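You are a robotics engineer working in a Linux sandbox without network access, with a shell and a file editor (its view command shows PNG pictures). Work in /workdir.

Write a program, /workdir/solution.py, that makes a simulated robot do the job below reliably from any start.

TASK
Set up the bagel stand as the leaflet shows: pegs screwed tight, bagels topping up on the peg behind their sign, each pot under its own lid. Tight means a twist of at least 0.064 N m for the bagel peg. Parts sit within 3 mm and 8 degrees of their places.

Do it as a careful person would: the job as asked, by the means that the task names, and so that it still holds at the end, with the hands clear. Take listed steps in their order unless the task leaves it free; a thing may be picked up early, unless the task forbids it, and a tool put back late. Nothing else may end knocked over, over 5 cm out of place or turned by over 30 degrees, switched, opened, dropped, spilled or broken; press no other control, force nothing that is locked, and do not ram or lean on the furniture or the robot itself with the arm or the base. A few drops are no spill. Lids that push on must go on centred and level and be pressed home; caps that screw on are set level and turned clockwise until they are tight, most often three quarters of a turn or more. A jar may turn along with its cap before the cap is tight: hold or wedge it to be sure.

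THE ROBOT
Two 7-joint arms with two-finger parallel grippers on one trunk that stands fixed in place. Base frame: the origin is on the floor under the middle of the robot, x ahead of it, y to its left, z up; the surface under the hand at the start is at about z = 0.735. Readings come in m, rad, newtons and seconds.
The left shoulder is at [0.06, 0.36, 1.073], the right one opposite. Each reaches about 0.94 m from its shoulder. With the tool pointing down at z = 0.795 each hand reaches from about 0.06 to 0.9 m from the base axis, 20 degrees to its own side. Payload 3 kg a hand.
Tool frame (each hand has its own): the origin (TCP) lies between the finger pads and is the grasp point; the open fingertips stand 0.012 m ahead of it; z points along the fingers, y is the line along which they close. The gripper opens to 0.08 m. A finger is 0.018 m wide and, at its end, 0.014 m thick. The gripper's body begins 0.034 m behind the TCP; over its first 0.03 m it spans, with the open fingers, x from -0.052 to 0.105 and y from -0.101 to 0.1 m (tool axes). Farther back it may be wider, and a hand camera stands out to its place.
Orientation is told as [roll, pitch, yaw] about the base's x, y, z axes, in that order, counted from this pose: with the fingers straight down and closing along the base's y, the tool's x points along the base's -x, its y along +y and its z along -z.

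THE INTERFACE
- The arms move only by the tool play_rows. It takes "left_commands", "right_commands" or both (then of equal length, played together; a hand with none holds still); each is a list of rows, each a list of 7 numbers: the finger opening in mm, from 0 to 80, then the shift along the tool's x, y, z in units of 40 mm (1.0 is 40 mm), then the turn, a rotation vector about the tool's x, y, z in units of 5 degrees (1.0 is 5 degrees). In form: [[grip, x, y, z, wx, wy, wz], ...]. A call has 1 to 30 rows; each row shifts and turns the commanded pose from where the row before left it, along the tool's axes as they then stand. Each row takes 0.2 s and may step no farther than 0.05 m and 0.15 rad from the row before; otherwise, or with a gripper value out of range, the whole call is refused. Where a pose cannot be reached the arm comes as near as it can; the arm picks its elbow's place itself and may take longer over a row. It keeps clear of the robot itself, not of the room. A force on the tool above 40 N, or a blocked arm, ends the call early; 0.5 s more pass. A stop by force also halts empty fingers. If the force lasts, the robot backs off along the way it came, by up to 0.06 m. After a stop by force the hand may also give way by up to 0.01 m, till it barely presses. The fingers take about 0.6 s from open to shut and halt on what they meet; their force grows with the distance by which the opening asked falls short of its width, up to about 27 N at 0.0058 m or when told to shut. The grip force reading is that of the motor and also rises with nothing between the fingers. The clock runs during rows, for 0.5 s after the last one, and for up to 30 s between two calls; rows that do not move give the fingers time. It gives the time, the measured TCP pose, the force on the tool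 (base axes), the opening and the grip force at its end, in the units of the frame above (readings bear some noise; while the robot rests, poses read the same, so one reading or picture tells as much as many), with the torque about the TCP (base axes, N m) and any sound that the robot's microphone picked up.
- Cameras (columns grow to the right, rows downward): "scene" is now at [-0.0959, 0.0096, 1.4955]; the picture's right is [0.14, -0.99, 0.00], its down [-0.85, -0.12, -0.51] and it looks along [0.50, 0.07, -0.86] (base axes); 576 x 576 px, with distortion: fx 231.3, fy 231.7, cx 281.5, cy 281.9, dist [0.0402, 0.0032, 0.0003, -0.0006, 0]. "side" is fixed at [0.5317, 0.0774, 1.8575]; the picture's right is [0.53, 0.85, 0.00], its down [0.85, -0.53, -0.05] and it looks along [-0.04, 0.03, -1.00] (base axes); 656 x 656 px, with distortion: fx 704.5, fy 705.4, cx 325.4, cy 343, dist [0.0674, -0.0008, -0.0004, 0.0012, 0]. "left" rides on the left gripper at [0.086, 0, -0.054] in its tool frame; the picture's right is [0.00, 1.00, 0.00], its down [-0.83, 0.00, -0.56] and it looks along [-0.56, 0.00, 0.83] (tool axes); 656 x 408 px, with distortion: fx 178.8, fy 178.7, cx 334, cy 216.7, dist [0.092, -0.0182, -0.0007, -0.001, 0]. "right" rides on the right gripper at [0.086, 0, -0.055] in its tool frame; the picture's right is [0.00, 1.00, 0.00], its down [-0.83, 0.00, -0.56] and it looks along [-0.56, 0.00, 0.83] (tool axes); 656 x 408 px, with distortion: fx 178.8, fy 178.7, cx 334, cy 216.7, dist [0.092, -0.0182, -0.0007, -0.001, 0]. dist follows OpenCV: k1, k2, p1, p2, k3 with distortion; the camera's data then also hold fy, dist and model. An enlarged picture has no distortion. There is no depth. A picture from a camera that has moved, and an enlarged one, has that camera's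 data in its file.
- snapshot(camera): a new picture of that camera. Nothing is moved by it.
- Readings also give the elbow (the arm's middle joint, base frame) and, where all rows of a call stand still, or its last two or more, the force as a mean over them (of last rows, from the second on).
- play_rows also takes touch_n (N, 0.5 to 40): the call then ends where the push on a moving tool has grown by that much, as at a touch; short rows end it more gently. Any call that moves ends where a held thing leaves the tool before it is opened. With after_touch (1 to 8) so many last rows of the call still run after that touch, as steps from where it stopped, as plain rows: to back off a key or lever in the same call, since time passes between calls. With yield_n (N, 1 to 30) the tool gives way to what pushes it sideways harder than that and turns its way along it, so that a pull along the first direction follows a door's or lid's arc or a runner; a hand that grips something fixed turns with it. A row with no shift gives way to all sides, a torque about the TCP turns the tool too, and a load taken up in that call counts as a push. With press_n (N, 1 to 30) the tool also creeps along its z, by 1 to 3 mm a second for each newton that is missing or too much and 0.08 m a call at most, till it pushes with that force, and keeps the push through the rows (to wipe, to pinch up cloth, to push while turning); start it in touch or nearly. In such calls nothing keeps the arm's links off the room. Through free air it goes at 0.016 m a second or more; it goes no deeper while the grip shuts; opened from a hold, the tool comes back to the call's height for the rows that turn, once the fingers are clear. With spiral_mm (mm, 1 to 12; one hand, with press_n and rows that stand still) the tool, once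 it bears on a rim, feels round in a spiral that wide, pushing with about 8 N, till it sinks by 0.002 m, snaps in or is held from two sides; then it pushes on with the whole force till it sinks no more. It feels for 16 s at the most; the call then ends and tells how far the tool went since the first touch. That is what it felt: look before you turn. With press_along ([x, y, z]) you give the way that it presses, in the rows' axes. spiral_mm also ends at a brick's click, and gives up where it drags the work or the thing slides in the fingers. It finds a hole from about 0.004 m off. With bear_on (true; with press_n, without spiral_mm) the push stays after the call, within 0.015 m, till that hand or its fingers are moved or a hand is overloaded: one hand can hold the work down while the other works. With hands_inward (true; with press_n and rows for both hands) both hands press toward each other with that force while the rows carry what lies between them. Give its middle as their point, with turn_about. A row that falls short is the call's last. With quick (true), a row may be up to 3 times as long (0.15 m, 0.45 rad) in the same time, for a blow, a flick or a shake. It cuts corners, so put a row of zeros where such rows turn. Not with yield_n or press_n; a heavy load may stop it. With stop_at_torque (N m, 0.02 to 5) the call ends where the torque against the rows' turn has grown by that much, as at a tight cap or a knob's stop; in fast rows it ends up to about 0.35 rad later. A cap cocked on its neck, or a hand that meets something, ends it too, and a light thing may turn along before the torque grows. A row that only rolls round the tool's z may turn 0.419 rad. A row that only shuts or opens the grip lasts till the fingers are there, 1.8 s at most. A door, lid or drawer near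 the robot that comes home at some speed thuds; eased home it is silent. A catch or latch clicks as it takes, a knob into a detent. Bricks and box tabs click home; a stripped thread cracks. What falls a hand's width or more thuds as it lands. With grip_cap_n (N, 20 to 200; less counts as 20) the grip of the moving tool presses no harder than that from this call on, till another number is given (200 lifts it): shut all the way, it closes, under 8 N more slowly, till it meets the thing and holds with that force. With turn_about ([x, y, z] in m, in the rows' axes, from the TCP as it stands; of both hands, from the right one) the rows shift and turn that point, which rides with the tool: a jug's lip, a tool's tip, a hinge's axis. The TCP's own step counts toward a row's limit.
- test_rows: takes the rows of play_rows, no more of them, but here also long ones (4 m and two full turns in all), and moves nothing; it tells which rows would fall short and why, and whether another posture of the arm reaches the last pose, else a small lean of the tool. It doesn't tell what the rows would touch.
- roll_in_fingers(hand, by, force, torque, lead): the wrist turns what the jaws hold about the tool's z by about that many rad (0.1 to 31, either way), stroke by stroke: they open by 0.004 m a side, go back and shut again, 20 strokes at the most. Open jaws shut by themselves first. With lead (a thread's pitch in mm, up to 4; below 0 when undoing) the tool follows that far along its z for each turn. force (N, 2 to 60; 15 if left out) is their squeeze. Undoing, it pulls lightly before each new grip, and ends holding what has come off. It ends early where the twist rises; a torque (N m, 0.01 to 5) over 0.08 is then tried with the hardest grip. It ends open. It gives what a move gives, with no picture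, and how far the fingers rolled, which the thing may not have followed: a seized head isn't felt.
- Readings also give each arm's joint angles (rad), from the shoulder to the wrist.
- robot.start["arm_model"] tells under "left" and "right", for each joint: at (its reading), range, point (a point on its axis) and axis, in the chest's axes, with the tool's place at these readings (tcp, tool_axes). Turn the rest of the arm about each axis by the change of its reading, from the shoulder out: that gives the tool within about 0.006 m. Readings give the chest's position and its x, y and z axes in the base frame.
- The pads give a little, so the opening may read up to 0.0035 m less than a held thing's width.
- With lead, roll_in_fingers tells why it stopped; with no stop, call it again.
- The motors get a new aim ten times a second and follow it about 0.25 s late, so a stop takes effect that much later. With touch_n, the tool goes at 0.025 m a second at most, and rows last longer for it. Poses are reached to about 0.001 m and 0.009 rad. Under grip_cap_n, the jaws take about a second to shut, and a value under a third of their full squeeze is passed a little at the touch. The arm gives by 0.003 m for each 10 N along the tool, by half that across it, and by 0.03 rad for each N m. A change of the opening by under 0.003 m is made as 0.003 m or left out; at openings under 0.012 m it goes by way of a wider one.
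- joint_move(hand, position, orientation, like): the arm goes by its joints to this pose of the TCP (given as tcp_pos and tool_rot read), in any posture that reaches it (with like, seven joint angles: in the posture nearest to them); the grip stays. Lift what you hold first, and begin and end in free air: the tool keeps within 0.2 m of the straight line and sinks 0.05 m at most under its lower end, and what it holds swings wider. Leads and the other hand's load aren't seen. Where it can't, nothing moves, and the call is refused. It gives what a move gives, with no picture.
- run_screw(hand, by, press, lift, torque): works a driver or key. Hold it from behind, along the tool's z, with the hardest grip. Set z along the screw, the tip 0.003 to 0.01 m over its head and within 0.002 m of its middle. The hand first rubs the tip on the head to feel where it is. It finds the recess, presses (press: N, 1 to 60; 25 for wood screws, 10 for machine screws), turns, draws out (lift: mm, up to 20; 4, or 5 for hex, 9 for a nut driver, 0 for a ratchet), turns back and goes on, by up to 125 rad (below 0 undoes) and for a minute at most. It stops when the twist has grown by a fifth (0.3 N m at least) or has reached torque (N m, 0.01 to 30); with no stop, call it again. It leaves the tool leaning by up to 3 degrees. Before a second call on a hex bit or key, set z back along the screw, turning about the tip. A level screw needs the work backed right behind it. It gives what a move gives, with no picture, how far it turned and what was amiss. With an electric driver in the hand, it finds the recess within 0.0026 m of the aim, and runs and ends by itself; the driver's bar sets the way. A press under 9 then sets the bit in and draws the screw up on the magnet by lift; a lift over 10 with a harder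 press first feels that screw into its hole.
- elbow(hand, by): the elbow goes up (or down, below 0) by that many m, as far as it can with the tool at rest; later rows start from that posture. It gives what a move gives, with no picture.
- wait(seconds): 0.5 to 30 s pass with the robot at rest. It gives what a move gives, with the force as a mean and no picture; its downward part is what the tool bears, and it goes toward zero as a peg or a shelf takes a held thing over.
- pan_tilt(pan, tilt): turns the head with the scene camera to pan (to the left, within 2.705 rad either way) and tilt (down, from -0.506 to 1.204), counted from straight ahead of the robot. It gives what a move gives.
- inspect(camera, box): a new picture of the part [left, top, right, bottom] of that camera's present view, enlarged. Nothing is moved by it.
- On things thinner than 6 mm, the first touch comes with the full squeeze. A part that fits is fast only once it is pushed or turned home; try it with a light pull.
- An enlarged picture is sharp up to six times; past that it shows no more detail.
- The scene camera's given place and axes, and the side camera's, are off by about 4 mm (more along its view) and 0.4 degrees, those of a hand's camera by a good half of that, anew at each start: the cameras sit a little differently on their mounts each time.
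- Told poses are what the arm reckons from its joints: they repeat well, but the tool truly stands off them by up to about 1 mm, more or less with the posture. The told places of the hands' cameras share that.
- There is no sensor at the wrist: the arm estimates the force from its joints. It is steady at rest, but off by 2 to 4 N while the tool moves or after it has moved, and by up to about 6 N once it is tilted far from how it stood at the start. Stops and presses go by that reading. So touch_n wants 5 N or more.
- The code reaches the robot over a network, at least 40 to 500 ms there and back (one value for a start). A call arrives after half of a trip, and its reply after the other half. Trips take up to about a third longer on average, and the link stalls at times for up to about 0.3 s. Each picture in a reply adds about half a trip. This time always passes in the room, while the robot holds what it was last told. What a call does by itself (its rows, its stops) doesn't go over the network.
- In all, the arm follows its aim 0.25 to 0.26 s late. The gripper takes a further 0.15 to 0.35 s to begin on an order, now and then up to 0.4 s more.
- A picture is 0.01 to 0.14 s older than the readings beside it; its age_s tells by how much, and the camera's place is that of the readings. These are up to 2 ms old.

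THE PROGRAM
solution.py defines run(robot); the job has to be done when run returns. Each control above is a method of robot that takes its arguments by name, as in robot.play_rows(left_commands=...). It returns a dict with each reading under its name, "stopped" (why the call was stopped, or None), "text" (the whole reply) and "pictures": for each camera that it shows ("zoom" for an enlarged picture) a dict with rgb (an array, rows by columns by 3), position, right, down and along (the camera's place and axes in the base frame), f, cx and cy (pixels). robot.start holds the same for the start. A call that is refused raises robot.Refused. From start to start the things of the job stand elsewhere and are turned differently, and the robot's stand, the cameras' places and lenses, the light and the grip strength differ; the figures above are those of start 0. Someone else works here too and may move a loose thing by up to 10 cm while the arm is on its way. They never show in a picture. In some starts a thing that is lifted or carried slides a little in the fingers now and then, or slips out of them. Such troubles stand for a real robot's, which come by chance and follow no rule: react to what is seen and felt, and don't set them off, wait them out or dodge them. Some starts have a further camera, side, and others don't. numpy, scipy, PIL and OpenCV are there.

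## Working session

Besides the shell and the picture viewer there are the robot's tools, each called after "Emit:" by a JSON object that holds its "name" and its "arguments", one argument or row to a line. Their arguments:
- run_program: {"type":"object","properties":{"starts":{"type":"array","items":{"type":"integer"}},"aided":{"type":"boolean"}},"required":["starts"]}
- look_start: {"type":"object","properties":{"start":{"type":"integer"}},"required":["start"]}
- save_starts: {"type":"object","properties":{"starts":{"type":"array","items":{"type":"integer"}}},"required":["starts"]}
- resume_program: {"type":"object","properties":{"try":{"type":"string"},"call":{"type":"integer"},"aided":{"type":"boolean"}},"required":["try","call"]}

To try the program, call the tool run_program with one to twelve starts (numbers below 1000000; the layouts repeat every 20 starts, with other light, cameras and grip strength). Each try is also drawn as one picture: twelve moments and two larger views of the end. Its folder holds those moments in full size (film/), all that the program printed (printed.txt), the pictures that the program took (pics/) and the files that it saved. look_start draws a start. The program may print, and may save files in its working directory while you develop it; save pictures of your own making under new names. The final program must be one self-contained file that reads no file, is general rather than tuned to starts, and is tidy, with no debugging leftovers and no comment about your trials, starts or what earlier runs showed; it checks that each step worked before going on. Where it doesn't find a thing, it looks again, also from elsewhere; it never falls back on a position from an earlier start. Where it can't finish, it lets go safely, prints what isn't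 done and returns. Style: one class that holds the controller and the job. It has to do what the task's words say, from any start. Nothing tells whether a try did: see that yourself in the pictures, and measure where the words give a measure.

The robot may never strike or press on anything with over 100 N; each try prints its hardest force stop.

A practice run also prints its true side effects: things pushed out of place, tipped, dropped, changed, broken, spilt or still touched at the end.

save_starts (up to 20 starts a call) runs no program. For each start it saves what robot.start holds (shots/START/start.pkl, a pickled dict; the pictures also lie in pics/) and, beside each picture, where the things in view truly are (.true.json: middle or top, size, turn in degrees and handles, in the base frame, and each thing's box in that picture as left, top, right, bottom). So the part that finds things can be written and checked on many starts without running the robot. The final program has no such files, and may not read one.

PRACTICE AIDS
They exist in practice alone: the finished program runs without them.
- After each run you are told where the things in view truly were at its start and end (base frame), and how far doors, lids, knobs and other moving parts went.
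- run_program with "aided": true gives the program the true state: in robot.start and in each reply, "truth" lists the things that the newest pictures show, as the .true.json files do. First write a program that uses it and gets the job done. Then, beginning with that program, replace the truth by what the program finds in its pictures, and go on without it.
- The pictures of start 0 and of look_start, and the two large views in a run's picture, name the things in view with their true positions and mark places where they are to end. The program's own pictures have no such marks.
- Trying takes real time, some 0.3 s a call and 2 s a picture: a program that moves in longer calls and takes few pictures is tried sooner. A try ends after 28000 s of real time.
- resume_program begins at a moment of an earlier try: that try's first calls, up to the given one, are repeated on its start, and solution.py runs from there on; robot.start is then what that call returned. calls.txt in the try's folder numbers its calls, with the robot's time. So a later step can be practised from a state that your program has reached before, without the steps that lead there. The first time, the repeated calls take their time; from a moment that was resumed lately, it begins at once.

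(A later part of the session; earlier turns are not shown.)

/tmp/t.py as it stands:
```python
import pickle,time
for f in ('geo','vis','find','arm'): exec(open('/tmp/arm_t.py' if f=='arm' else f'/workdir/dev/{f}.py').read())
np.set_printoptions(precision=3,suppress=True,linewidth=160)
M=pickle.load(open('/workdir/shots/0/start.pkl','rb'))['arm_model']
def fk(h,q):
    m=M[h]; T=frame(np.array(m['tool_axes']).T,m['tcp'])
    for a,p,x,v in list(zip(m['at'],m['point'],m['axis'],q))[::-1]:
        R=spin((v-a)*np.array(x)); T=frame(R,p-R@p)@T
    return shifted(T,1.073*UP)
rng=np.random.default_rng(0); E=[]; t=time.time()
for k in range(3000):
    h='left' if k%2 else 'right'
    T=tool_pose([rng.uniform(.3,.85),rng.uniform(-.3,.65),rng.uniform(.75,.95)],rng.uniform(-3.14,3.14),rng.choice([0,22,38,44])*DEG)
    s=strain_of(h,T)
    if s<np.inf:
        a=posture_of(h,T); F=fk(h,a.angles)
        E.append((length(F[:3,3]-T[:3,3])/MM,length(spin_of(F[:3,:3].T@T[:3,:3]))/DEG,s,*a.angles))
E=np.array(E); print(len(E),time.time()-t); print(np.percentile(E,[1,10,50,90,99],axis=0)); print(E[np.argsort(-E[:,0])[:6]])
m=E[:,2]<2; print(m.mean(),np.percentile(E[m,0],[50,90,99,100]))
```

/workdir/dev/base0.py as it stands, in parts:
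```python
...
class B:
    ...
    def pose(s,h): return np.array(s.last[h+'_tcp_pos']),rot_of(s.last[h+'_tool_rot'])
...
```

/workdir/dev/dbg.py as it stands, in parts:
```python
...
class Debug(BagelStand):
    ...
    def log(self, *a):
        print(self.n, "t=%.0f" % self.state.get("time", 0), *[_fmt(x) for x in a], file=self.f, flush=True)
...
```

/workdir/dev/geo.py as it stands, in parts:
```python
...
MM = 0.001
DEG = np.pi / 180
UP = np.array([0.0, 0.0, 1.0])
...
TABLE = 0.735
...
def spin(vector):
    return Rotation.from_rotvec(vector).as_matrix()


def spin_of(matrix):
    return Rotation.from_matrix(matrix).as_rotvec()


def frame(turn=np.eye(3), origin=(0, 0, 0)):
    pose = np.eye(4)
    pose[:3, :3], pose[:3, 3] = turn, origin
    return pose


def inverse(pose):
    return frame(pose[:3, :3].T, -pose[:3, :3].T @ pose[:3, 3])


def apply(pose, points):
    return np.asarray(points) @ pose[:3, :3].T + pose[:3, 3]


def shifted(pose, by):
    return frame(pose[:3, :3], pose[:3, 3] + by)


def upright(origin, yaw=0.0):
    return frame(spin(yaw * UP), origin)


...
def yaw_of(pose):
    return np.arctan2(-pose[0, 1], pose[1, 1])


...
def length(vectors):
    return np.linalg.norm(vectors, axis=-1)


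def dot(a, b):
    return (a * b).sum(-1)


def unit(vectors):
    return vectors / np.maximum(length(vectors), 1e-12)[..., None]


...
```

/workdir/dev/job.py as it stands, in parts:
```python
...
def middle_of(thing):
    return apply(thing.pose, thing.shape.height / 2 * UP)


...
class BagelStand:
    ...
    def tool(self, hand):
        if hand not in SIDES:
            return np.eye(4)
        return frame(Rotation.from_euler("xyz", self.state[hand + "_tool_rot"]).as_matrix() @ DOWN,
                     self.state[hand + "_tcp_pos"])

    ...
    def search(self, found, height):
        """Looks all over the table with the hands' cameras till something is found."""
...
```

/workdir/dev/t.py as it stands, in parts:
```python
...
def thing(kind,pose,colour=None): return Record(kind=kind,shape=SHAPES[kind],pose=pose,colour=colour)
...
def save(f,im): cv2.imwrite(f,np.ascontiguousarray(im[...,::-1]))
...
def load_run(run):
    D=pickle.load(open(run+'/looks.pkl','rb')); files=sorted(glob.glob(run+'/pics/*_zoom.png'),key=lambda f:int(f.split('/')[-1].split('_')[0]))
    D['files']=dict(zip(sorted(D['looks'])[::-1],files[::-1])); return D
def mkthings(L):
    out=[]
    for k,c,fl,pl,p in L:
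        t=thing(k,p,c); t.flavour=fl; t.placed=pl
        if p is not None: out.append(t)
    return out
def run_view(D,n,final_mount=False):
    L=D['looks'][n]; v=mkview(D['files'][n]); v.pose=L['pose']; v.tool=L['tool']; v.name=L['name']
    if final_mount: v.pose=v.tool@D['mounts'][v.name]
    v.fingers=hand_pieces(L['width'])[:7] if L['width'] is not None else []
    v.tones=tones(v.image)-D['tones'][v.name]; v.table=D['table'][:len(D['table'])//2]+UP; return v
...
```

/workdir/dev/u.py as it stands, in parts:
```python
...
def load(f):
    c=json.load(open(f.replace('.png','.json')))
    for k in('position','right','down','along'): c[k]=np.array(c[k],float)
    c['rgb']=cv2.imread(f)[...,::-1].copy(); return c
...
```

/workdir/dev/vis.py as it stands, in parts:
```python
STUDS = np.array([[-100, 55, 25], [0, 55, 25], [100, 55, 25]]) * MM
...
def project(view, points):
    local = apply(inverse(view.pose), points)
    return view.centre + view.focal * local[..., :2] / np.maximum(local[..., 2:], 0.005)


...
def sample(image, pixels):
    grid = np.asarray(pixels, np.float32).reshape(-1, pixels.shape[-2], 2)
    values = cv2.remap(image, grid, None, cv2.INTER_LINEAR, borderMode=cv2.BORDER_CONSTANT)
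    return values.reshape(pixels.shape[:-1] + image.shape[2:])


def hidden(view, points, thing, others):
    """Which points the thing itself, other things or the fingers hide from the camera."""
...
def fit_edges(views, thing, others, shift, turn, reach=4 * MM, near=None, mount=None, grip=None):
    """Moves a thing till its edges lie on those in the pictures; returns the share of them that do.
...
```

```bash
cd /workdir; cat > dev/s8.py <<'E'
import sys,re,glob
import numpy as np
rows=[]
for f in sorted(sum([glob.glob('runs/%s*/log.txt'%a) for a in sys.argv[1:]],[])):
    cur=None; seq=[]
    for l in open(f):
        w=l.split()
        if len(w)<3: continue
        if w[2]=='STEP': cur=w[4]; k=int(w[3])
        if w[2]=='plan': seq=[]; tilt=-round(float(re.search(r'\] (\S+) (\S+) put',l).group(2)))
        if w[2]=='cradle': seq.append([float(x) for x in w[3:9]])
        if w[2]=='grip' and seq: rows.append((f[14:17],cur,k,tilt,seq)); seq=[]
for fl in ('sesame','poppy','onion'):
    R=[r for r in rows if r[1]==fl]
    print(fl,len(R),'tries',np.bincount([len(r[4]) for r in R]))
    A=np.array([s for r in R for s in r[4]])
    print('  >7N:',[(r[0],r[2],s) for r in R for s in r[4] if max(s[2],s[4],s[5])>6.5])
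    F=np.array([r[4][0] for r in R]); L=np.array([r[4][-1] for r in R])
    print('  first try held',np.percentile(F[:,3],[10,50,90]),'force',np.percentile(F[:,4:6].mean(1),[10,50,90]))
    print('  last try clear',np.percentile(L[:,1],[10,50,90]),'held',np.percentile(L[:,3],[10,50,90]),'force',np.percentile(L[:,4:6].mean(1),[10,50,90]))
for r in [r for r in rows if r[1]=='onion'][:16]:
    print(r[0],r[2],r[3],' | '.join('%.1f(%.1f)>%.1f(%.1f,%.1f)'%tuple(s[1:]) for s in r[4]))
E
python dev/s8.py 028
```

```text
sesame 37 tries [ 0  6 20 10  1]
  >7N: [('132', 6, [58.9, 59.6, 0.1, 58.0, 19.7, 2.0]), ('134', 9, [59.6, 60.0, 0.0, 56.8, 7.1, 7.4]), ('137', 6, [58.7, 59.2, 0.1, 57.7, 19.9, 1.5])]
  first try held [58.06 58.4  58.94] force [0.27 1.75 2.93]
  last try clear [59.1 60.3 60.8] held [56.76 58.1  58.6 ] force [2.4 2.7 3.4]
poppy 36 tries [ 0  5 20  8  2  0  1]
  >7N: [('133', 4, [60.0, 60.2, 0.0, 58.5, 23.4, 0.1]), ('139', 7, [58.3, 59.1, 0.1, 56.6, 17.8, 0.0]), ('139', 7, [55.6, 56.0, 0.0, 52.9, 8.9, 9.4]), ('140', 7, [60.0, 60.3, 0.1, 58.9, 20.0, 1.8])]
  first try held [58.1  58.5  59.15] force [0.875 2.175 3.25 ]
  last try clear [59.15 60.25 60.85] held [57.   58.05 58.6 ] force [2.4  2.8  3.65]
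onion 41 tries [0 0 9 3 6 8 7 2 6]
  >7N: [('132', 5, [57.8, 55.2, 20.0, 58.4, 20.0, 0.7]), ('134', 5, [56.8, 58.0, 0.5, 56.8, 10.3, 3.6]), ('135', 5, [59.4, 59.6, 0.1, 58.4, 9.5, 1.1]), ('137', 5, [58.8, 60.1, 0.1, 58.2, 7.7, 1.4]), ('137', 11, [59.5, 60.1, 0.4, 59.0, 8.2, 2.5]), ('146', 8, [57.5, 58.4, 0.1, 49.3, 8.2, 6.1]), ('146', 11, [59.0, 60.3, 0.0, 52.1, 7.9, 7.1]), ('146', 11, [58.5, 59.4, 0.5, 57.5, 10.1, 0.8]), ('146', 11, [59.5, 60.3, 0.1, 58.8, 9.7, 2.0])]
  first try held [58.  58.2 59.1] force [0.5  1.45 2.45]
  last try clear [58.2 60.2 60.8] held [56.6 58.  58.8] force [1.3  1.75 4.55]
132 5 38 60.8(0.0)>58.4(1.3,1.6) | 60.2(0.0)>57.6(1.0,0.4) | 55.2(20.0)>58.4(20.0,0.7) | 59.8(0.5)>57.2(2.2,1.8)
132 8 38 60.2(0.1)>57.8(0.7,1.6) | 59.2(1.1)>59.2(1.1,0.5) | 60.0(0.0)>57.6(1.6,1.2) | 59.0(0.5)>56.4(1.7,1.7)
132 11 0 61.0(0.1)>58.8(2.7,2.4) | 60.8(0.0)>58.4(2.5,2.7)
133 5 38 61.0(0.1)>58.5(1.8,1.4) | 59.6(0.4)>56.8(1.6,1.6) | 58.2(1.8)>58.2(1.8,1.6) | 59.4(0.6)>59.4(0.6,0.9) | 60.5(0.0)>57.7(1.7,1.3)
133 8 38 63.0(0.0)>60.2(0.1,0.1) | 61.0(0.0)>58.2(0.7,1.3) | 59.1(0.2)>56.6(1.1,1.3) | 57.7(1.3)>57.7(1.3,1.1) | 58.8(0.1)>56.0(0.6,1.1) | 57.1(1.8)>57.1(1.8,1.1) | 58.0(0.1)>55.4(1.7,1.3)
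133 11 0 62.2(0.1)>59.1(0.0,0.0) | 60.2(0.0)>57.7(3.2,3.1)
134 5 38 60.8(0.0)>58.0(1.3,0.9) | 59.2(0.3)>56.8(2.2,1.3) | 56.8(1.9)>56.8(1.9,1.5) | 58.4(1.1)>58.0(1.1,0.6) | 59.2(1.1)>59.2(1.1,0.7) | 60.4(0.1)>58.4(0.1,0.9) | 59.2(0.1)>56.8(0.8,1.0) | 58.0(1.7)>58.0(1.7,1.0)
134 5 38 60.8(0.0)>58.0(0.4,0.6) | 59.2(0.4)>56.8(1.2,1.2) | 57.6(1.3)>57.6(1.3,1.3) | 59.2(0.7)>59.2(0.7,0.4) | 60.0(0.0)>57.2(0.8,0.6) | 58.4(1.1)>58.4(1.1,0.7) | 59.2(0.0)>56.8(1.2,1.0) | 58.0(1.3)>58.0(1.3,1.2)
134 5 38 60.8(0.0)>58.0(0.4,0.3) | 59.2(0.0)>56.8(1.2,1.8) | 58.4(0.1)>56.0(1.8,2.1) | 58.0(0.5)>56.8(10.3,3.6)
134 8 38 61.2(0.0)>58.4(1.8,1.1) | 59.6(0.1)>56.8(1.1,1.2) | 58.4(1.2)>58.4(1.2,1.7) | 60.4(0.0)>57.6(1.4,0.7) | 59.2(1.8)>59.2(1.8,1.5) | 60.8(0.1)>58.4(1.7,1.8)
134 11 0 61.2(0.0)>58.8(2.4,2.6) | 60.4(0.0)>58.0(3.4,3.1)
135 5 38 60.4(0.1)>57.6(1.3,0.8) | 59.2(1.1)>58.8(1.1,0.6) | 60.0(0.0)>58.0(2.3,0.7) | 58.8(0.9)>59.2(0.9,0.6) | 60.0(0.0)>57.6(1.9,0.7) | 58.8(1.0)>58.8(1.0,1.4) | 59.6(0.1)>58.4(9.5,1.1)
135 8 38 60.8(0.1)>58.0(1.5,1.2) | 59.2(0.0)>56.4(1.1,1.7) | 57.6(1.7)>58.0(1.7,1.9) | 60.0(0.1)>57.6(1.3,2.2)
135 11 0 61.2(0.0)>58.8(2.8,2.6) | 60.8(0.2)>58.8(3.0,3.4)
136 5 38 61.2(0.0)>58.4(1.5,1.9) | 59.8(0.9)>59.8(0.9,1.0) | 60.9(0.0)>58.4(1.5,1.4) | 59.8(1.5)>59.8(1.5,1.4) | 60.9(0.0)>58.4(1.9,1.8)
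136 8 38 61.2(0.1)>58.8(1.1,1.5) | 60.5(0.1)>58.1(0.8,1.1) | 59.2(1.0)>59.2(1.0,1.2) | 60.2(0.0)>57.7(1.0,0.9) | 58.8(0.7)>58.8(0.7,0.9) | 59.8(0.5)>57.0(1.3,1.0) | 58.4(1.0)>58.4(1.0,1.0) | 59.8(0.8)>59.8(0.8,0.7)
```

```bash
cd /workdir; cat > dev/s9.py <<'E'
import sys,re,glob,collections
import numpy as np
rows=[]
for f in sorted(sum([glob.glob('runs/%s*/log.txt'%a) for a in sys.argv[1:]],[])):
    cur=None; seq=[]
    for l in open(f):
        w=l.split()
        if len(w)<3: continue
        if w[2]=='STEP': cur=w[4]; k=int(w[3])
        if w[2]=='plan':
            seq=[]; hand=w[3]; tilt=-round(float(re.search(r'\] (\S+) (\S+) put',l).group(2))); z=float(re.search(r'pick \[\S+ \S+ (\S+)\]',l).group(1))
        if w[2]=='cradle': seq.append([float(x) for x in w[3:9]])
        if w[2]=='grip' and seq:
            dz=float(re.findall(r'\[(.*?)\]',l)[0].split()[2])
            rows.append((f[14:17],cur,k,tilt,hand,z,dz,seq)); seq=[]
G=collections.defaultdict(list)
for r in rows:
    for s in r[7]:
        if s[2]<0.6 and s[1]-s[3]>1.5 and max(s[4:6])<6: G[r[1],r[4],r[3]>30].append((s[3],np.mean(s[4:6]),r[5],r[6]))
for k in sorted(G):
    A=np.array(G[k]); print(k,len(A),'z %.4f dz %.1f'%tuple(np.median(A[:,2:],0)),' '.join('%d:%.1f(%d)'%(b,np.median(A[m,1]),m.sum()) for b in (55,56,57,58,59) if (m:=(A[:,0]>=b)&(A[:,0]<b+1)).any()))
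E
python dev/s9.py 028 025 023
```

```text
('onion', 'left', False) 81 z 0.7556 dz 0.5 55:1.8(1) 56:2.3(5) 57:2.0(15) 58:2.2(56) 59:1.2(3)
('onion', 'left', True) 231 z 0.7574 dz 0.6 55:1.6(8) 56:1.4(52) 57:1.5(59) 58:1.5(103) 59:1.6(6)
('poppy', 'left', False) 64 z 0.7557 dz 0.0 57:2.8(10) 58:2.3(49) 59:2.1(4)
('poppy', 'left', True) 123 z 0.7574 dz 0.3 55:1.2(1) 56:2.8(7) 57:2.5(21) 58:2.3(87) 59:0.8(5)
('sesame', 'left', False) 65 z 0.7556 dz 0.1 56:2.7(4) 57:2.6(8) 58:2.3(50) 59:2.0(3)
('sesame', 'left', True) 127 z 0.7574 dz 0.2 56:2.6(10) 57:2.5(27) 58:2.1(83) 59:1.4(7)
```

```bash
cd /workdir; awk '/STEP 9 /,/STEP 10 /' runs/028_start142/log.txt | grep -v "locate\|joints" | cut -c1-190; echo; awk '/STEP 10 /,/STEP 11 /' runs/028_start137/log.txt | grep -v "locate\|joints" | cut -c1-190; cat dev/t22.py; cat dev/t18.py
```

```text
343 t=702 STEP 9 sesame bagel
345 t=702 plan left -0.404 via None pick [0.4758 0.6172 0.7556] 43.3 -8.78e-12 put [0.4711 0.0514 0.8266] 57
358 t=715 cradle 60 60.8 0.1 58.6 2.6 2.6
362 t=720 cradle 59.6 60.5 0 58.3 3 2.5
362 t=720 grip 58.3 2.5 [0.1672 -0.2114 0.4636]
364 t=720 load 0.673 0.561 0.834 [0.6202 -0.4575 -0.0315] [0 -0 -0]
367 t=729 load 0.362 0.366 0.792 [2.6 -0.7 0.2] [0 0 -0]
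367 t=729 board 0.979 [-0.7905 -0.1592 -0.2193] 0.101
369 t=730 load 0.596 0.348 0.783 [2.2 -0.5 0.3] [0 -0 -0]
369 t=730 board 0.977 [0.0785 -0.0696 -0.0339] 0.0532
369 t=730 entry [0 0 0]
374 t=736 seated False [0.6136 -0.5485 0.0568] [-0.7 1.1 0.8]
377 t=738 board 0.994 [-0.067 -0.2782 -0.1297] -0.0173
377 t=738 placed sesame bagel 0.679 1 0 [-1 -1.3 1.8] [0.0383 -0.0883 0.0265]
377 t=738 STEP 10 poppy bagel

453 t=840 STEP 10 poppy bagel
455 t=840 plan left -0.0922 via None pick [0.55 0.4829 0.7557] 75.9 4.52e-13 put [0.5538 0.3315 0.8266] 69.1
465 t=850 play_rows STOPPED stopped in row 1 (left hand): the held thing left the tool; the commanded pose is now the  
466 t=851 cradle 60 60.5 0 58.5 2.6 2.2
469 t=854 play_rows STOPPED stopped in row 1 (left hand): the held thing left the tool; the commanded pose is now the  
470 t=855 cradle 59.4 60.5 0 58.5 2.1 2.5
473 t=858 play_rows STOPPED stopped in row 1 (left hand): the held thing left the tool; the commanded pose is now the  
474 t=860 cradle 59.5 60.5 0.1 58.5 2.5 1.8
474 t=860 grip 58.5 1.8 [0.0707 0.2583 -0.3596]
476 t=860 load 0.534 0.417 0.621 [0.1718 0.0388 0.0145] [-0 0 0]
478 t=863 load 0.534 0.442 0.439 [0.3678 0.114 -0.0341] [-0 -0 -0]
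478 t=863 board 0.982 [-0.2606 -0.0373 -0.0157] 0.02
480 t=864 load 0.483 0.417 0.368 [0.362 0.2181 -0.0565] [0 -0 -0]
480 t=864 board 0.99 [0.0464 0.1734 -0.0181] -0.0072
480 t=864 entry [0 0 0]
483 t=869 seated False [-0.4167 0.4284 -0.3575] [0.3 -1.8 0.8]
486 t=871 board 1 [0.1065 -0.2418 -0.0698] 0.00241
486 t=871 placed poppy bagel 0.404 1 0 [-2.7 0.1 0.9] [0.7036 -0.5217 0.0045]
486 t=871 STEP 11 onion bagel
exec(open('/workdir/dev/t.py').read())
np.set_printoptions(precision=1,suppress=True,linewidth=160)
R=[]
for run in sorted(glob.glob('runs/%s*'%sys.argv[1])):
    D=pickle.load(open(run+'/looks.pkl','rb'))
    for l in open(run+'/log.txt'):
        w=l.split()
        if len(w)<3: continue
        V=[np.array(x.split(),float) for x in re.findall(r'\[(.*?)\]',l)] if w[2] in('load','seated','placed') else []
        if w[2]=='STEP': k=int(w[3])
        if w[2]=='load' and V: ld=V[0]
        if w[2]=='seated': seat=V[0]
        if w[2]=='placed' and w[4]=='bagel':
            L=D['looks'][int(w[0])]; B=L['things'][1][4]; tr=L['truth']
            tb=[t for t in tr if 'board' in t['name']]
            if not tb: continue
            B=upright(tb[0]['centre'][:2]+[TABLE],yaw_of(B)); peg=apply(B,STUDS[k%3]); z=0.782+0.02*(k//3-1)
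            c=[np.array(t['centre']) for t in tr if t['name'].endswith('bagel') and abs(t['centre'][2]-z)<0.008 and length((t['centre']-peg)[:2])<0.01]
            if not c: continue
            Y=spin(-yaw_of(L['tool'])*UP); off=Y@(c[0]-peg)/MM; seen=Y@B[:3,:3]@V[0]
            R.append((int(run[-3:]),k,*off[:2],*seen,*(Y@seat),*ld))
R=np.array(R)
for a,b in ((3,6),(6,9),(9,12)):
    r=R[(R[:,1]>=a)&(R[:,1]<b)]; print(len(r),'mean',r[:,2:].mean(0),'sd',r[:,2:].std(0),'max',np.hypot(r[:,2],r[:,3]).max().round(1))
print(R[np.hypot(R[:,2],R[:,3])>1.7])
np.set_printoptions(precision=2)
for a,b in ((3,9),(9,12)):
    r=R[(R[:,1]>=a)&(R[:,1]<b)]
    for name,y,X in (('x',r[:,2],r[:,[7,10]]),('seen x',r[:,4],r[:,[7,10]]),('y',r[:,3],r[:,[8,11]]),('seen y',r[:,5],r[:,[8,11]])):
        X=np.c_[X,np.ones(len(X))]; c=np.linalg.lstsq(X,y,rcond=None)[0]; print(a,name,'seat,load,1:',c,'resid',(y-X@c).std().round(2))
exec(open('/workdir/dev/t.py').read())
ims=[]
for r,n in eval(sys.argv[1]):
    D=load_run('runs/'+r); n=min(k for k in D['looks'] if k>=n); v=run_view(D,n); T=after(D,n)
    ims.append(draw(v,[t for t in T if t.kind not in('leaflet','tray')] if len(sys.argv)<3 else [],[t for t in T if t.kind!='tray'],1))
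save('v/a.png',tile(ims,2 if len(ims)<5 else 3))
```

```bash
cd /workdir; python dev/t18.py "[('028_start142',364),('028_start142',367),('028_start142',369),('028_start142',377),('028_start137',480),('028_start137',486)]"; python -c "
from PIL import Image; print(Image.open('/workdir/v/a.png').size)"; cat dev/t.py | head -70; cat dev/off.py
```

```text
(1968, 824)
import sys, json, pickle, glob, re, time
sys.path.insert(0,'/workdir/dev')
for _f in ('geo','vis','find'): exec(open(f'/workdir/dev/{_f}.py').read())
np.set_printoptions(precision=3,suppress=True,linewidth=200)
def tablecol(v):
    F=tones(v.image).reshape(-1,3); g=F[(F[:,0]<-0.04)&(F[:,1]<-0.04)&(F[:,1]>-0.3)]
    return np.median(g,0)
def mkview(f,tool=None,opening=None):
    c=json.load(open(f.replace('.png','.json')))
    rgb=cv2.imread(f)[...,::-1].copy()
    if 'dist' in c:
        K=np.array([[c['f'],0,c['cx']],[0,c['fy'],c['cy']],[0,0,1]]); K2=K.copy(); K2[1,1]=c['f']
        rgb=cv2.undistort(rgb,K,np.array(c['dist'],float),None,K2)
    Rm=Rotation.from_matrix(np.array([c['right'],c['down'],c['along']]).T).as_matrix()
    v=Record(rgb=rgb,image=np.log(cv2.GaussianBlur(rgb.astype(np.float32),(0,0),0.8)+12),pose=frame(Rm,c['position']),focal=c['f'],centre=np.array([c['cx'],c['cy']]),fingers=[],tool=np.eye(4),maps={})
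    v.tones=tones(v.image)-tablecol(v)
    if tool is not None: v.tool=tool; v.fingers=hand_pieces(opening)[:7]
    return v
def thing(kind,pose,colour=None): return Record(kind=kind,shape=SHAPES[kind],pose=pose,colour=colour)
def draw(v,things,others=(),scale=1):
    im=cv2.resize(v.rgb,None,fx=scale,fy=scale,interpolation=cv2.INTER_CUBIC)
    for t in things:
        p,r,rim=visible_edges(v,t,others)
        for u in project(v,apply(t.pose,p)):
            cv2.circle(im,tuple(np.round(((u+0.5)*scale-0.5)*8).astype(int)),5,(255,0,255),-1,cv2.LINE_AA,3)
    return im
def save(f,im): cv2.imwrite(f,np.ascontiguousarray(im[...,::-1]))
NOM=frame(Rotation.from_matrix(np.array([[0,1,0],[-0.8263,0,-0.5633],[-0.5633,0,0.8263]]).T).as_matrix(),[0.0857,0,-0.0546])
def handview(f,opening):
    v=mkview(f); v.tool=v.pose@inverse(NOM); v.fingers=hand_pieces(opening)[:7]; return v
def truth_things(tr):
    out=[]
    for t in tr:
        n=t['name']; k='board' if 'board' in n else 'bagel' if n.endswith('bagel') else 'sign' if 'sign' in n else 'lid' if 'lid' in n else 'pot' if 'pot' in n else None
        if k is None: continue
        th=thing(k,upright(t['centre'][:2]+[t['foot_top_z'][0]],t['yaw']*DEG+(np.pi/2 if k=='board' else 0)),n.split()[0]); th.name=n; out.append(th)
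    return out
def tile(ims,cols):
    H=max(i.shape[0] for i in ims); W=max(i.shape[1] for i in ims); rows=(len(ims)+cols-1)//cols
    M=np.zeros((rows*H,cols*W,3),np.uint8)
    for k,im in enumerate(ims): M[k//cols*H:k//cols*H+im.shape[0],k%cols*W:k%cols*W+im.shape[1]]=im
    return M
def load_run(run):
    D=pickle.load(open(run+'/looks.pkl','rb')); files=sorted(glob.glob(run+'/pics/*_zoom.png'),key=lambda f:int(f.split('/')[-1].split('_')[0]))
    D['files']=dict(zip(sorted(D['looks'])[::-1],files[::-1])); return D
def mkthings(L):
    out=[]
    for k,c,fl,pl,p in L:
        t=thing(k,p,c); t.flavour=fl; t.placed=pl
        if p is not None: out.append(t)
    return out
def run_view(D,n,final_mount=False):
    L=D['looks'][n]; v=mkview(D['files'][n]); v.pose=L['pose']; v.tool=L['tool']; v.name=L['name']
    if final_mount: v.pose=v.tool@D['mounts'][v.name]
    v.fingers=hand_pieces(L['width'])[:7] if L['width'] is not None else []
    v.tones=tones(v.image)-D['tones'][v.name]; v.table=D['table'][:len(D['table'])//2]+UP; return v
def after(D,n):
    ns=[k for k in sorted(D['looks']) if k>n]
    return mkthings(D['looks'][ns[0]]['things'] if ns else D['things'])
exec(open('/workdir/dev/t.py').read())
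exec(open('/workdir/dev/arm.py').read()); exec(open('/workdir/dev/job.py').read())
def job_at(D,n):
    j=BagelStand.__new__(BagelStand); T=[]
    for k,c,fl,pl,p in D['looks'][n]['things']:
        t=new_thing(k,c,p); t.flavour=fl; t.placed=pl; T.append(t)
    j.leaflet,j.board,j.tray=j.fixtures=T[:3]; j.parts=T[3:]; j.table=convex(D['table']); j.load=None; j.steps=j.make_steps()
    j.L=[]; j.note=lambda *a:j.L.append(a); return j
def near(D,n): return min(k for k in D['looks'] if k>=n)
```

View /workdir/v/a.png

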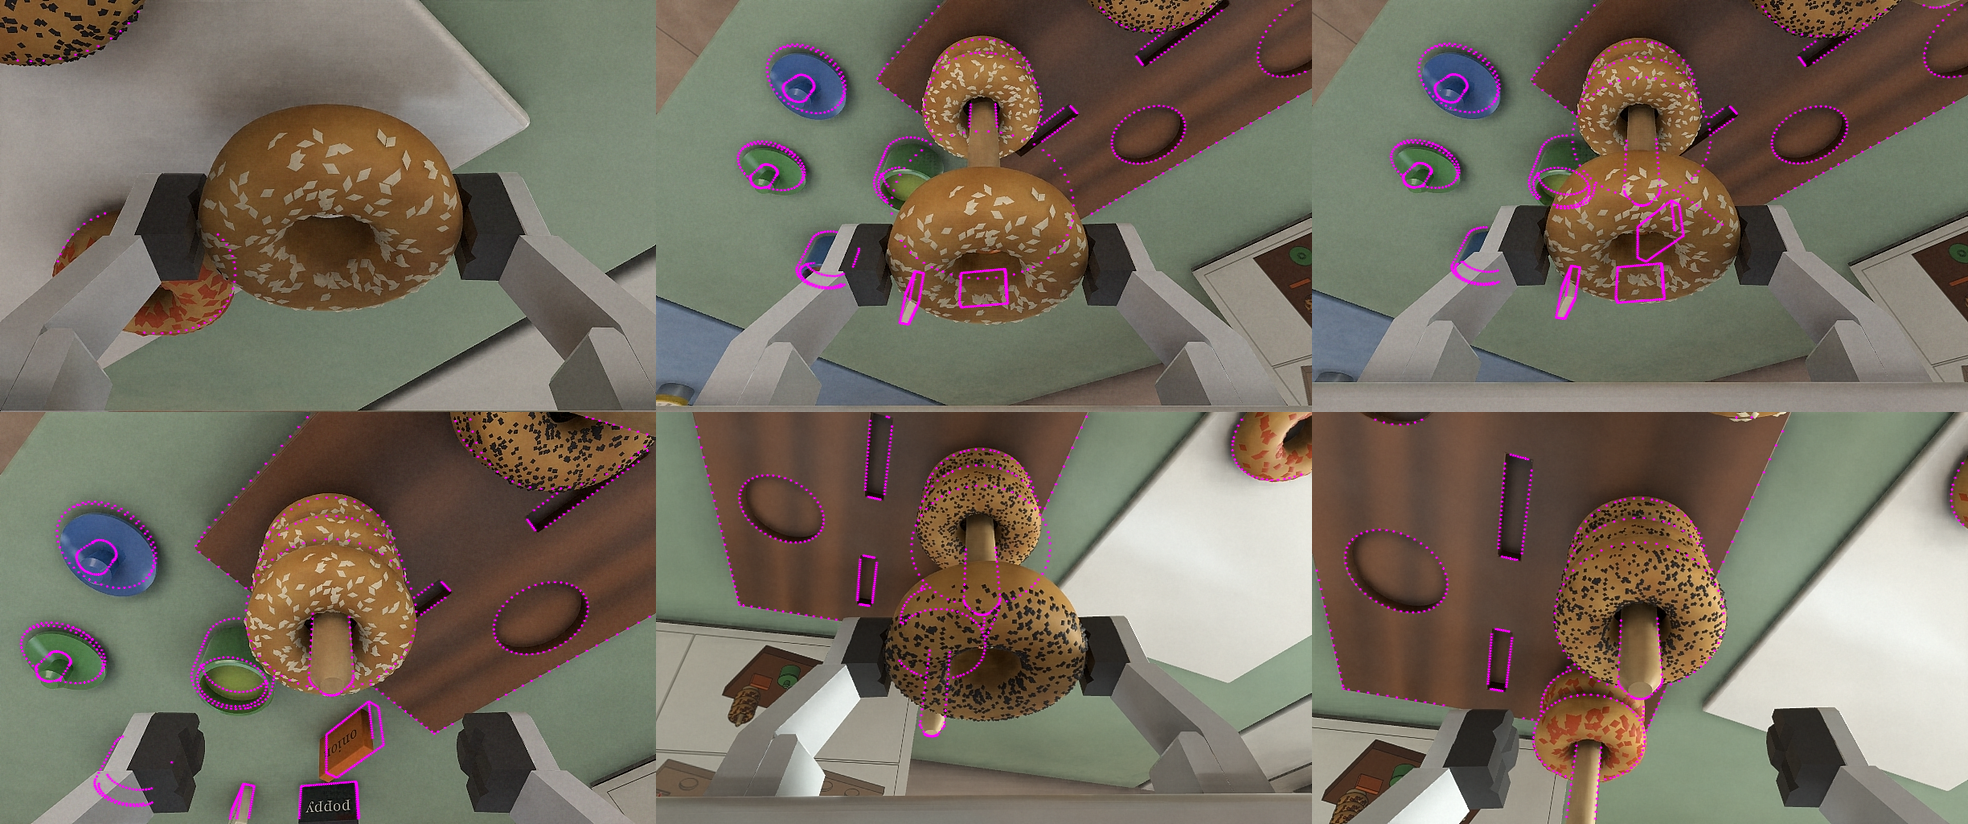

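```bash
cd /workdir; cat > dev/t40.py <<'E'
exec(open('/workdir/dev/off.py').read())
np.set_printoptions(precision=2,suppress=True,linewidth=170)
def surface():
    around, across = np.meshgrid(np.arange(0, 360, 1.5) * DEG, np.arange(-90, 91, 4) * DEG)
    n=np.dstack([np.sin(across)*np.cos(around),np.sin(across)*np.sin(around),np.cos(across)]).reshape(-1,3)
    c=np.dstack([20*np.cos(around),20*np.sin(around),10+0*around]).reshape(-1,3)
    return (c+10*n)*MM,n
P,N=surface()
def band(v,pose,s):
    k=v.focal/length(v.pose[:3,3]-pose[:3,3])*MM
    g=v.image.mean(-1); return cv2.GaussianBlur(g,(0,0),s*k)-cv2.GaussianBlur(g,(0,0),(2*s+1)*k)
def track(v0,pose0,v1,pose1):
    t=thing('bagel',pose0); p=apply(pose0,P); n=N@pose0[:3,:3].T
    ok=dot(unit(v0.pose[:3,3]-p),n)>0.5; ok[ok]=~hidden(v0,p[ok],t,[]); q=P[ok]
    for s in (2,1,0.5,0.25):
        a=sample(band(v0,pose0,s),project(v0,apply(pose0,q))[None])[0]; B=band(v1,pose1,s)
        G=np.dstack([B,np.gradient(B,axis=1),np.gradient(B,axis=0)])
        for it in range(5):
            w=apply(pose1,q); u=project(v1,w); g=sample(G,u[None])[0]; mid=apply(pose1,10*MM*UP)
            J=np.stack([dot(project(v1,w+0.1*MM*ax)-u,g[:,1:])/(0.1*MM) for ax in np.eye(3)],-1)
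            J=np.c_[J,np.cross(w-mid,J)]; r=a*g[:,0].std()/a.std()-g[:,0]
            W=1/(1+(r/(1.5*r.std()))**2)
            H=J.T*W@J; d=np.linalg.solve(H+np.diag(np.diag(H))*0.01*s,J.T*W@r)
            pose1=frame(spin(d[3:]),mid+d[:3])@shifted(pose1,-mid)
    return pose1,np.corrcoef(a,g[:,0])[0,1]
if __name__=='__main__':
  out=[]
  for run in sorted(glob.glob('runs/%s*'%sys.argv[1])):
    D=load_run(run); seq=[]
    for l in open(run+'/log.txt'):
        w=l.split()
        if len(w)<3: continue
        if w[2]=='STEP': k=int(w[3]); kind=w[5]
        if w[2]=='grip': seq=[]
        if w[2]=='load' and w[3]!='hidden' and kind=='bagel':
            n=max(m for m in D['looks'] if m<=int(w[0])); seq.append((n,np.array(re.findall(r'\[(.*?)\]',l)[0].split(),float),float(w[3])))
        if w[2]=='seated' and kind=='bagel' and len(seq)>1:
            L=D['looks'][seq[0][0]]; v0=run_view(D,seq[0][0])
            b=min([t[4] for t in L['things'] if t[0]=='bagel' and t[4] is not None],key=lambda p:length(p[:3,3]-L['tool'][:3,3]))
            b=shifted(b,L['tool'][:3,:3]@seq[0][1]*MM); Y=spin(-yaw_of(v0.tool)*UP); row=[]
            for n,e,sh in seq[1:]:
                v1=run_view(D,n); back=v0.tool@inverse(v1.tool)
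                p,c=track(v0,b,v1,inverse(back)@b); p=back@p
                row.append((c,*(Y@(apply(p,10*MM*UP)-apply(b,10*MM*UP))/MM),*(Y@spin_of(p[:3,:3]@b[:3,:3].T)/DEG),*(Y@v0.tool[:3,:3]@(e-seq[0][1]))[:2]))
            out.append((int(run[-3:]),k,*row[-1])); seq=[]
  R=np.array(out); np.save('v/track.npy',R)
  print('corr,x,y,z,rx,ry,rz,edge x,y'); print(np.percentile(R[:,2:],[5,50,95],axis=0))
  print(R[(length(R[:,3:6])>0.7)|(R[:,2]<0.8)|(length(R[:,9:11])>1)|(length(R[:,6:8])>2)])
E
time python dev/t40.py 028
```

```text
corr,x,y,z,rx,ry,rz,edge x,y
[[ 0.88 -0.09 -0.05 -2.15 -0.16 -0.31 -0.11 -1.64 -0.63]
 [ 0.97  0.01 -0.03 -0.03 -0.01 -0.01  0.   -0.11 -0.04]
 [ 0.98  0.32  0.01  0.03  0.14  0.13  0.09  0.31  0.45]]
[[132.     7.     0.98  -0.18  -0.05  -1.05  -0.15   0.32   3.37  -0.27  -0.24]
 [132.     8.     0.9   -0.11   0.01  -1.73  -0.18   0.32   2.51  -1.    -0.69]
 [132.    11.     0.88   0.64  -0.03  -2.16  -0.08  -0.29  -0.05  -2.06   0.38]
 [133.     5.     0.93   0.1   -0.06  -1.09  -0.11  -0.36   0.02  -0.57  -0.15]
 [134.     5.     0.91   0.11  -0.02  -2.92  -0.12   0.01   0.01  -0.69  -0.54]
 [134.    10.     0.98  -0.04  -0.02  -0.01   0.01   0.01  -0.    -1.17   0.09]
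 [134.    11.     0.92   0.12  -0.04  -1.26  -0.11  -0.11  -0.02  -1.68  -0.61]
 [135.     8.     0.9    0.12  -0.03  -2.13  -0.12  -0.61   0.    -0.9    0.01]
 [135.    11.     0.89   0.11   0.01  -1.74  -0.02  -0.     0.13  -1.38  -0.09]
 [136.     5.     0.89   0.32  -0.05  -2.39  -0.3   -0.94  -0.03  -0.91   0.59]
 [136.     9.     0.97   0.02  -0.04   0.     0.01  -0.03  -0.    -0.74  -0.76]
 [136.    11.     0.9    0.33  -0.03  -2.47   0.12  -0.15  -0.15  -2.77   1.71]
 [137.    11.     0.88   0.36  -0.02  -1.12   0.1   -0.24   0.04  -0.9    0.1 ]
 [138.     8.     0.85  -0.39  -0.04  -1.05  -0.13   1.17   0.11  -0.82  -0.17]
 [138.    11.     0.91  -0.09   0.01  -1.89   0.03   0.14  -0.3   -1.98   0.37]
 [139.    11.     0.88   0.4    0.    -2.68   0.09  -0.17  -0.54  -2.66  -0.65]
 [140.    11.     0.87   0.48   0.03  -0.8    0.02  -0.33   0.05  -1.17   0.03]
 [141.     5.     0.91   0.01  -0.    -1.24   0.44   0.02   0.1   -0.78  -0.34]
 [142.     9.     0.95  -0.27   0.06  -1.51   0.04   0.14  -4.26  -1.58  -0.04]
 [142.    11.     0.89   0.24   0.02  -3.11   0.01  -0.07   0.01  -3.8   -1.3 ]]
numpy/_core/fromnumeric.py:3860: RuntimeWarning: Mean of empty slice.
  return _methods._mean(a, axis=axis, dtype=dtype,
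numpy/_core/_methods.py:136: RuntimeWarning: invalid value encountered in divide
  ret = um.true_divide(

real	1m2.234s
user	0m58.784s
sys	0m1.955s
```

```bash
cd /workdir; cat > dev/t41.py <<'E'
import re,glob,numpy as np
R=np.load('v/track.npy'); T={(int(r[0]),int(r[1])):r for r in R}
out=[]
for f in sorted(glob.glob('runs/028*/log.txt')):
    for l in open(f):
        w=l.split()
        if len(w)<3: continue
        if w[2]=='STEP': k=int(w[3]); kind=w[5]
        if w[2]=='cradle': c=[float(x) for x in w[3:9]]
        if w[2]=='seated' and kind=='bagel' and k%3==2 and (int(f[14:17]),k) in T: out.append((T[int(f[14:17]),k][5],f[14:17],k,c[1],c[3],c[4],c[5]))
print(' | '.join('%.1f %s/%d %.1f>%.1f %.1f %.1f'%o for o in sorted(out)))
E
python dev/t41.py; awk '/STEP 11 /,/STEP 12 /' runs/028_start137/log.txt | grep -v "locate\|joints\|fallen" | cut -c1-150 | head -24;  awk '/STEP 11 /,/STEP 12 /' runs/028_start142/log.txt | grep -v "locate\|joints\|fallen" | cut -c1-150 | tail -12
```

```text
-3.1 142/11 60.5>58.3 2.9 2.8 | -2.9 134/5 58.0>56.8 10.3 3.6 | -2.7 139/11 60.2>57.7 2.9 2.6 | -2.5 136/11 60.5>58.1 2.0 2.4 | -2.4 136/5 60.9>58.4 1.9 1.8 | -2.2 132/11 60.8>58.4 2.5 2.7 | -2.2 132/11 60.8>58.4 2.5 2.7 | -2.1 135/8 60.0>57.6 1.3 2.2 | -1.9 138/11 59.5>57.3 3.5 2.8 | -1.7 135/11 60.8>58.8 3.0 3.4 | -1.7 132/8 59.0>56.4 1.7 1.7 | -1.3 134/11 60.4>58.0 3.4 3.1 | -1.2 141/5 60.7>58.0 1.4 1.2 | -1.1 137/11 60.1>59.0 8.2 2.5 | -1.1 133/5 60.5>57.7 1.7 1.3 | -1.1 138/8 59.2>56.6 1.5 1.4 | -0.8 140/11 59.7>57.7 2.4 3.2 | -0.7 146/11 60.3>58.8 9.7 2.0 | -0.5 137/8 60.7>58.4 1.8 1.7 | -0.5 139/8 58.2>55.7 1.4 1.3 | -0.4 135/5 59.6>58.4 9.5 1.1 | -0.4 146/5 60.7>58.0 1.3 1.6 | -0.4 138/5 60.2>57.9 1.8 1.3 | -0.3 140/5 60.0>58.9 2.8 1.7 | -0.2 137/5 60.2>58.2 1.8 3.1 | -0.2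 134/8 60.8>58.4 1.7 1.8 | -0.2 139/5 60.2>57.7 2.9 2.2 | -0.2 133/11 60.2>57.7 3.2 3.1 | -0.2 136/8 60.5>58.1 1.9 1.5 | -0.1 146/8 58.8>56.3 1.1 1.2 | -0.1 141/8 60.6>58.0 1.8 1.6 | -0.1 132/5 59.8>57.2 2.2 1.8 | -0.1 142/8 59.1>56.7 1.3 1.4 | -0.0 142/5 60.2>57.8 1.4 1.4 | -0.0 141/11 60.6>57.9 1.7 1.5 | -0.0 133/8 58.0>55.4 1.7 1.3 | 0.1 140/8 61.5>59.2 1.1 2.1
486 t=871 STEP 11 onion bagel
488 t=871 plan left -0.0612 via None pick [0.462 0.4904 0.7557] 72.1 -8.92e-12 put [0.6532 0.3415 0.8266] 67.6
499 t=881 cradle 60 60.5 0 59.5 0.1 1.4
503 t=886 cradle 60.1 60.8 0.1 58.8 1.2 2.7
507 t=890 cradle 59.9 60.5 0 59.4 0 1.9
511 t=895 cradle 60.2 61.4 0 59 1.2 1.3
514 t=898 play_rows STOPPED stopped in row 1 (left hand): the held thing left the tool; the commanded pose is now the  
515 t=900 cradle 59.5 60.1 0.4 59 8.2 2.5
515 t=900 grip 59 2.5 [-0.5381 -0.0531 0.1171]
517 t=901 load 0.45 0.45 0.432 [1.195 -0.2977 -0.2717] [0 -0 -0]
519 t=905 load 0.607 0.529 0.207 [2.1 -0.2 -0] [-0 -0 0]
519 t=905 board 0.929 [-0.0258 0.0375 0.0201] 0.0376
521 t=906 load 0.597 0.497 0.117 [2.1 -0.2 0] [-0 -0 0]
521 t=906 board 0.938 [0.0175 -0.1244 0.0029] 0.0195
521 t=906 entry [0 0 0]
524 t=911 seated False [0.2406 0.1666 0.3712] [0.3 -0.8 0.6]
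527 t=913 board 0.98 [0.1643 -0.3018 -0.1392] 0.104
527 t=913 placed onion bagel 0.556 1 0 [0.6 0.7 1.6] [-0.7219 -0.1202 0.0061]
527 t=913 STEP 12 sesame sign
435 t=799 grip 58.3 2.8 [-0.0851 0.7454 -0.1549]
437 t=799 load 0.407 0.436 0.576 [-2.2 1.3 -0.2] [-0 -0 -0]
438 t=804 play_rows STOPPED stopped in row 18 (left hand): the held thing left the tool; the commanded pose is now the 
440 t=805 load 0.411 0.374 0.388 [1.6 0.4 0.3] [0 0 0]
440 t=805 board 0.845 [0.2604 0.0607 -0.021] -0.0259
442 t=806 load 0.379 0.375 0.453 [1.6 -0 0.3] [0 0 0]
442 t=806 board 0.902 [-0.0658 0.0377 -0.0466] -0.0187
442 t=806 entry [0 0 0]
446 t=811 seated False [0.5346 0.2715 0.6074] [1.7 0.1 1.1]
449 t=813 board 0.964 [-0.2096 0.0374 -0.1982] -0.0537
449 t=813 placed onion bagel 0.537 1 0 [1 0.9 2.6] [-0.4342 0.0925 -0.0075]
449 t=813 STEP 12 sesame sign
```

```bash
cd /workdir; cat >> dev/find.py <<'E'


def pattern_of(view, bagel, grain):
    """The picture's pattern of light and dark, of about this grain on a bagel, and its slopes."""
    size, grey = view.focal * grain / length(view.pose[:3, 3] - middle_of(bagel)), view.image.mean(-1)
    pattern = cv2.GaussianBlur(grey, (0, 0), size) - cv2.GaussianBlur(grey, (0, 0), 3 * size)
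    return np.dstack([pattern, np.gradient(pattern, axis=1), np.gradient(pattern, axis=0)])


def topping_marks(view, bagel, others):
    """Points on a bagel (own frame) and, from coarse to fine, the pattern that its topping makes there."""
    shape, eye = bagel.shape, apply(inverse(bagel.pose), view.pose[:3, 3])
    points = shape.faces[dot(unit(eye - shape.faces), shape.normals) > 0.5]
    points = points[~hidden(view, apply(bagel.pose, points), bagel, others)]
    pixels = project(view, apply(bagel.pose, points))
    return points, {grain: sample(pattern_of(view, bagel, grain), pixels[None])[0, :, 0] for grain in (1.2 * MM, 0.5 * MM)}


def follow_topping(view, bagel, marks):
    """Moves a bagel till its topping lies as these marks tell; returns how alike the two are, up to 1."""
    points, likeness = marks[0], 0
    for stage, (grain, wanted) in enumerate(marks[1].items()):
        pattern = pattern_of(view, bagel, grain)
        if stage == 0:
            poses = np.array([shifted(bagel.pose @ upright((0, 0, 0), turn * DEG), np.array([x, y, z]) * MM)
                              for turn in range(-16, 17, 4) for x in (-1.5, 0, 1.5) for y in (-1.5, 0, 1.5) for z in (0, -2, -4, -6)])
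            found = sample(pattern[..., 0], project(view, points @ poses[:, :3, :3].mT + poses[:, None, :3, 3]))
            bagel.pose = poses[np.argmax(unit(found) @ wanted)]
        for _ in range(8):
            placed, middle = apply(bagel.pose, points), middle_of(bagel)
            pixels = project(view, placed)
            found = sample(pattern, pixels[None])[0]
            slopes = np.stack([dot(project(view, placed + MM * axis) - pixels, found[:, 1:]) / MM for axis in np.eye(3)], -1)
            slopes = np.c_[slopes, np.cross(placed - middle, slopes)]
            misses = unit(wanted) * length(found[:, 0]) - found[:, 0]
            weighted = slopes.T / (1 + (misses / (1.5 * misses.std() + 1e-6)) ** 2)
            step = np.linalg.lstsq(weighted @ slopes, weighted @ misses)[0]
            bagel.pose = frame(spin(step[3:]), middle + step[:3]) @ shifted(bagel.pose, -middle)
        likeness = unit(wanted) @ unit(found[:, 0])
    return likeness
E
cat > dev/t42.py <<'E'
exec(open('/workdir/dev/off.py').read())
np.set_printoptions(precision=2,suppress=True,linewidth=170)
out=[]
for run in sorted(sum([glob.glob('runs/%s*'%a) for a in sys.argv[1:]],[])):
    D=load_run(run); seq=[]; N=sorted(D['looks'])
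    for l in open(run+'/log.txt'):
        w=l.split()
        if len(w)<3: continue
        V=[np.array(x.split(),float) for x in re.findall(r'\[(.*?)\]',l)] if w[2] in('load','seated','placed') else []
        if w[2]=='STEP': k=int(w[3]); kind=w[5]
        if w[2]=='grip': seq=[]; n0=max(m for m in N if m<=int(w[0])); used=np.zeros(3)
        if w[2]=='load' and w[3]!='hidden' and kind=='bagel':
            seq.append((max(m for m in N if m<=int(w[0])),V[0],float(w[3])))
            if max(float(w[3]),float(w[4])-0.0)>0.45: used=V[0]
        if w[2]=='seated': seat=V[0]
        if w[2]=='placed' and kind=='bagel' and len(seq)>1:
            n1=seq[0][0]; L=D['looks'][n1]; v0=run_view(D,n0); v1=run_view(D,n1); v2=run_view(D,seq[-1][0])
            T=mkthings(L['things']); b=min([t for t in T if t.kind=='bagel'],key=lambda t:length(t.pose[:3,3]-L['tool'][:3,3]))
            held=b.pose.copy(); Y=spin(-yaw_of(v1.tool)*UP)
            # pose on the tray
            b0=thing('bagel',upright(np.r_[held[:2,3],0.742],yaw_of(held))); O=[t for t in T if t is not b and t.kind!='tray']
            s0=fit_edges([v0],b0,O,[3*MM,3*MM,0.1*MM],[0,0,0],4*MM)
            t0=time.time(); marks=topping_marks(v0,b0,O); c1=follow_topping(v1,b,marks); dt=time.time()-t0; p1=b.pose
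            a=Y@(middle_of(b)-apply(held,10*MM*UP))/MM; r=Y@spin_of(p1[:3,:3]@held[:3,:3].T)/DEG
            m1=topping_marks(v1,b,O)
            b.pose=v2.tool@inverse(v1.tool)@p1; c2=follow_topping(v2,b,m1); b.pose=v1.tool@inverse(v2.tool)@b.pose
            d=Y@(middle_of(b)-apply(p1,10*MM*UP))/MM
            e=Y@v1.tool[:3,:3]@seq[0][1]; u=Y@v1.tool[:3,:3]@used; off=[np.nan]*2
            tr=D['looks'][max(m for m in N if m<=int(w[0]))]['truth']
            if tr and (tb:=[t for t in tr if 'board' in t['name']]):
                B=upright(tb[0]['centre'][:2]+[TABLE],yaw_of(L['things'][1][4])); peg=apply(B,STUDS[k%3]); z=0.782+0.02*(k//3-1)
                c=[np.array(t['centre']) for t in tr if t['name'].endswith('bagel') and abs(t['centre'][2]-z)<0.008 and length((t['centre']-peg)[:2])<0.01]
                if c: off=(spin(-yaw_of(v2.tool)*UP)@((c[0]-peg)/MM-seat))[:2]
            out.append((int(run[-3:]),k,s0,c1,*a,*r,c2,*d,seq[0][2],*e[:2],*u[:2],*off,v1.tool[2,0],dt)); seq=[]
R=np.array(out); np.save('v/track2_%s.npy'%sys.argv[1],R)
print('s0 c1 a(3) r(3) c2 d(3) share e(2) u(2) off(2) tilt dt'); print(np.nanpercentile(R[:,2:],[0,5,50,95,100],axis=0))
E
time python dev/t42.py 028 2>&1 | grep -v Warn | grep -v "return\|ret ="; for r in 022 023 025; do python - <<E
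import pickle,glob
f=sorted(glob.glob('/workdir/runs/${r}*/looks.pkl')); D=pickle.load(open(f[0],'rb')); print('$r',len(f),D['truth'] is not None)
E
done
```

```text
s0 c1 a(3) r(3) c2 d(3) share e(2) u(2) off(2) tilt dt
[[ 0.27  0.73 -0.67 -1.35 -4.69 -1.12 -6.05 -1.29  0.77 -0.36 -0.1  -3.08  0.39 -1.48 -1.01 -2.2  -1.12   nan   nan -0.01  0.06]
 [ 0.4   0.87 -0.02 -0.75 -3.15 -0.67 -2.91 -0.94  0.9  -0.13 -0.07 -2.16  0.47 -0.59 -0.76 -1.52 -0.83   nan   nan -0.    0.06]
 [ 0.54  0.94  0.99  0.05 -1.39  0.02 -1.7  -0.06  0.97  0.01 -0.02 -0.04  0.69  0.07 -0.01 -0.09 -0.07   nan   nan  0.61  0.07]
 [ 0.67  0.97  2.24  0.81 -0.25  0.88 -0.2   1.    0.98  0.2   0.05  0.07  0.8   0.64  0.83  0.74  0.87   nan   nan  0.62  0.07]
 [ 0.71  0.98  2.54  1.17  5.    1.56  0.12  2.5   0.99  0.7   0.13  0.16  0.88  2.2   1.4   1.18  1.4    nan   nan  0.62  0.07]]
022 8 False
023 12 False
025 6 True
real	0m25.718s
user	0m25.280s
sys	0m0.295s
```

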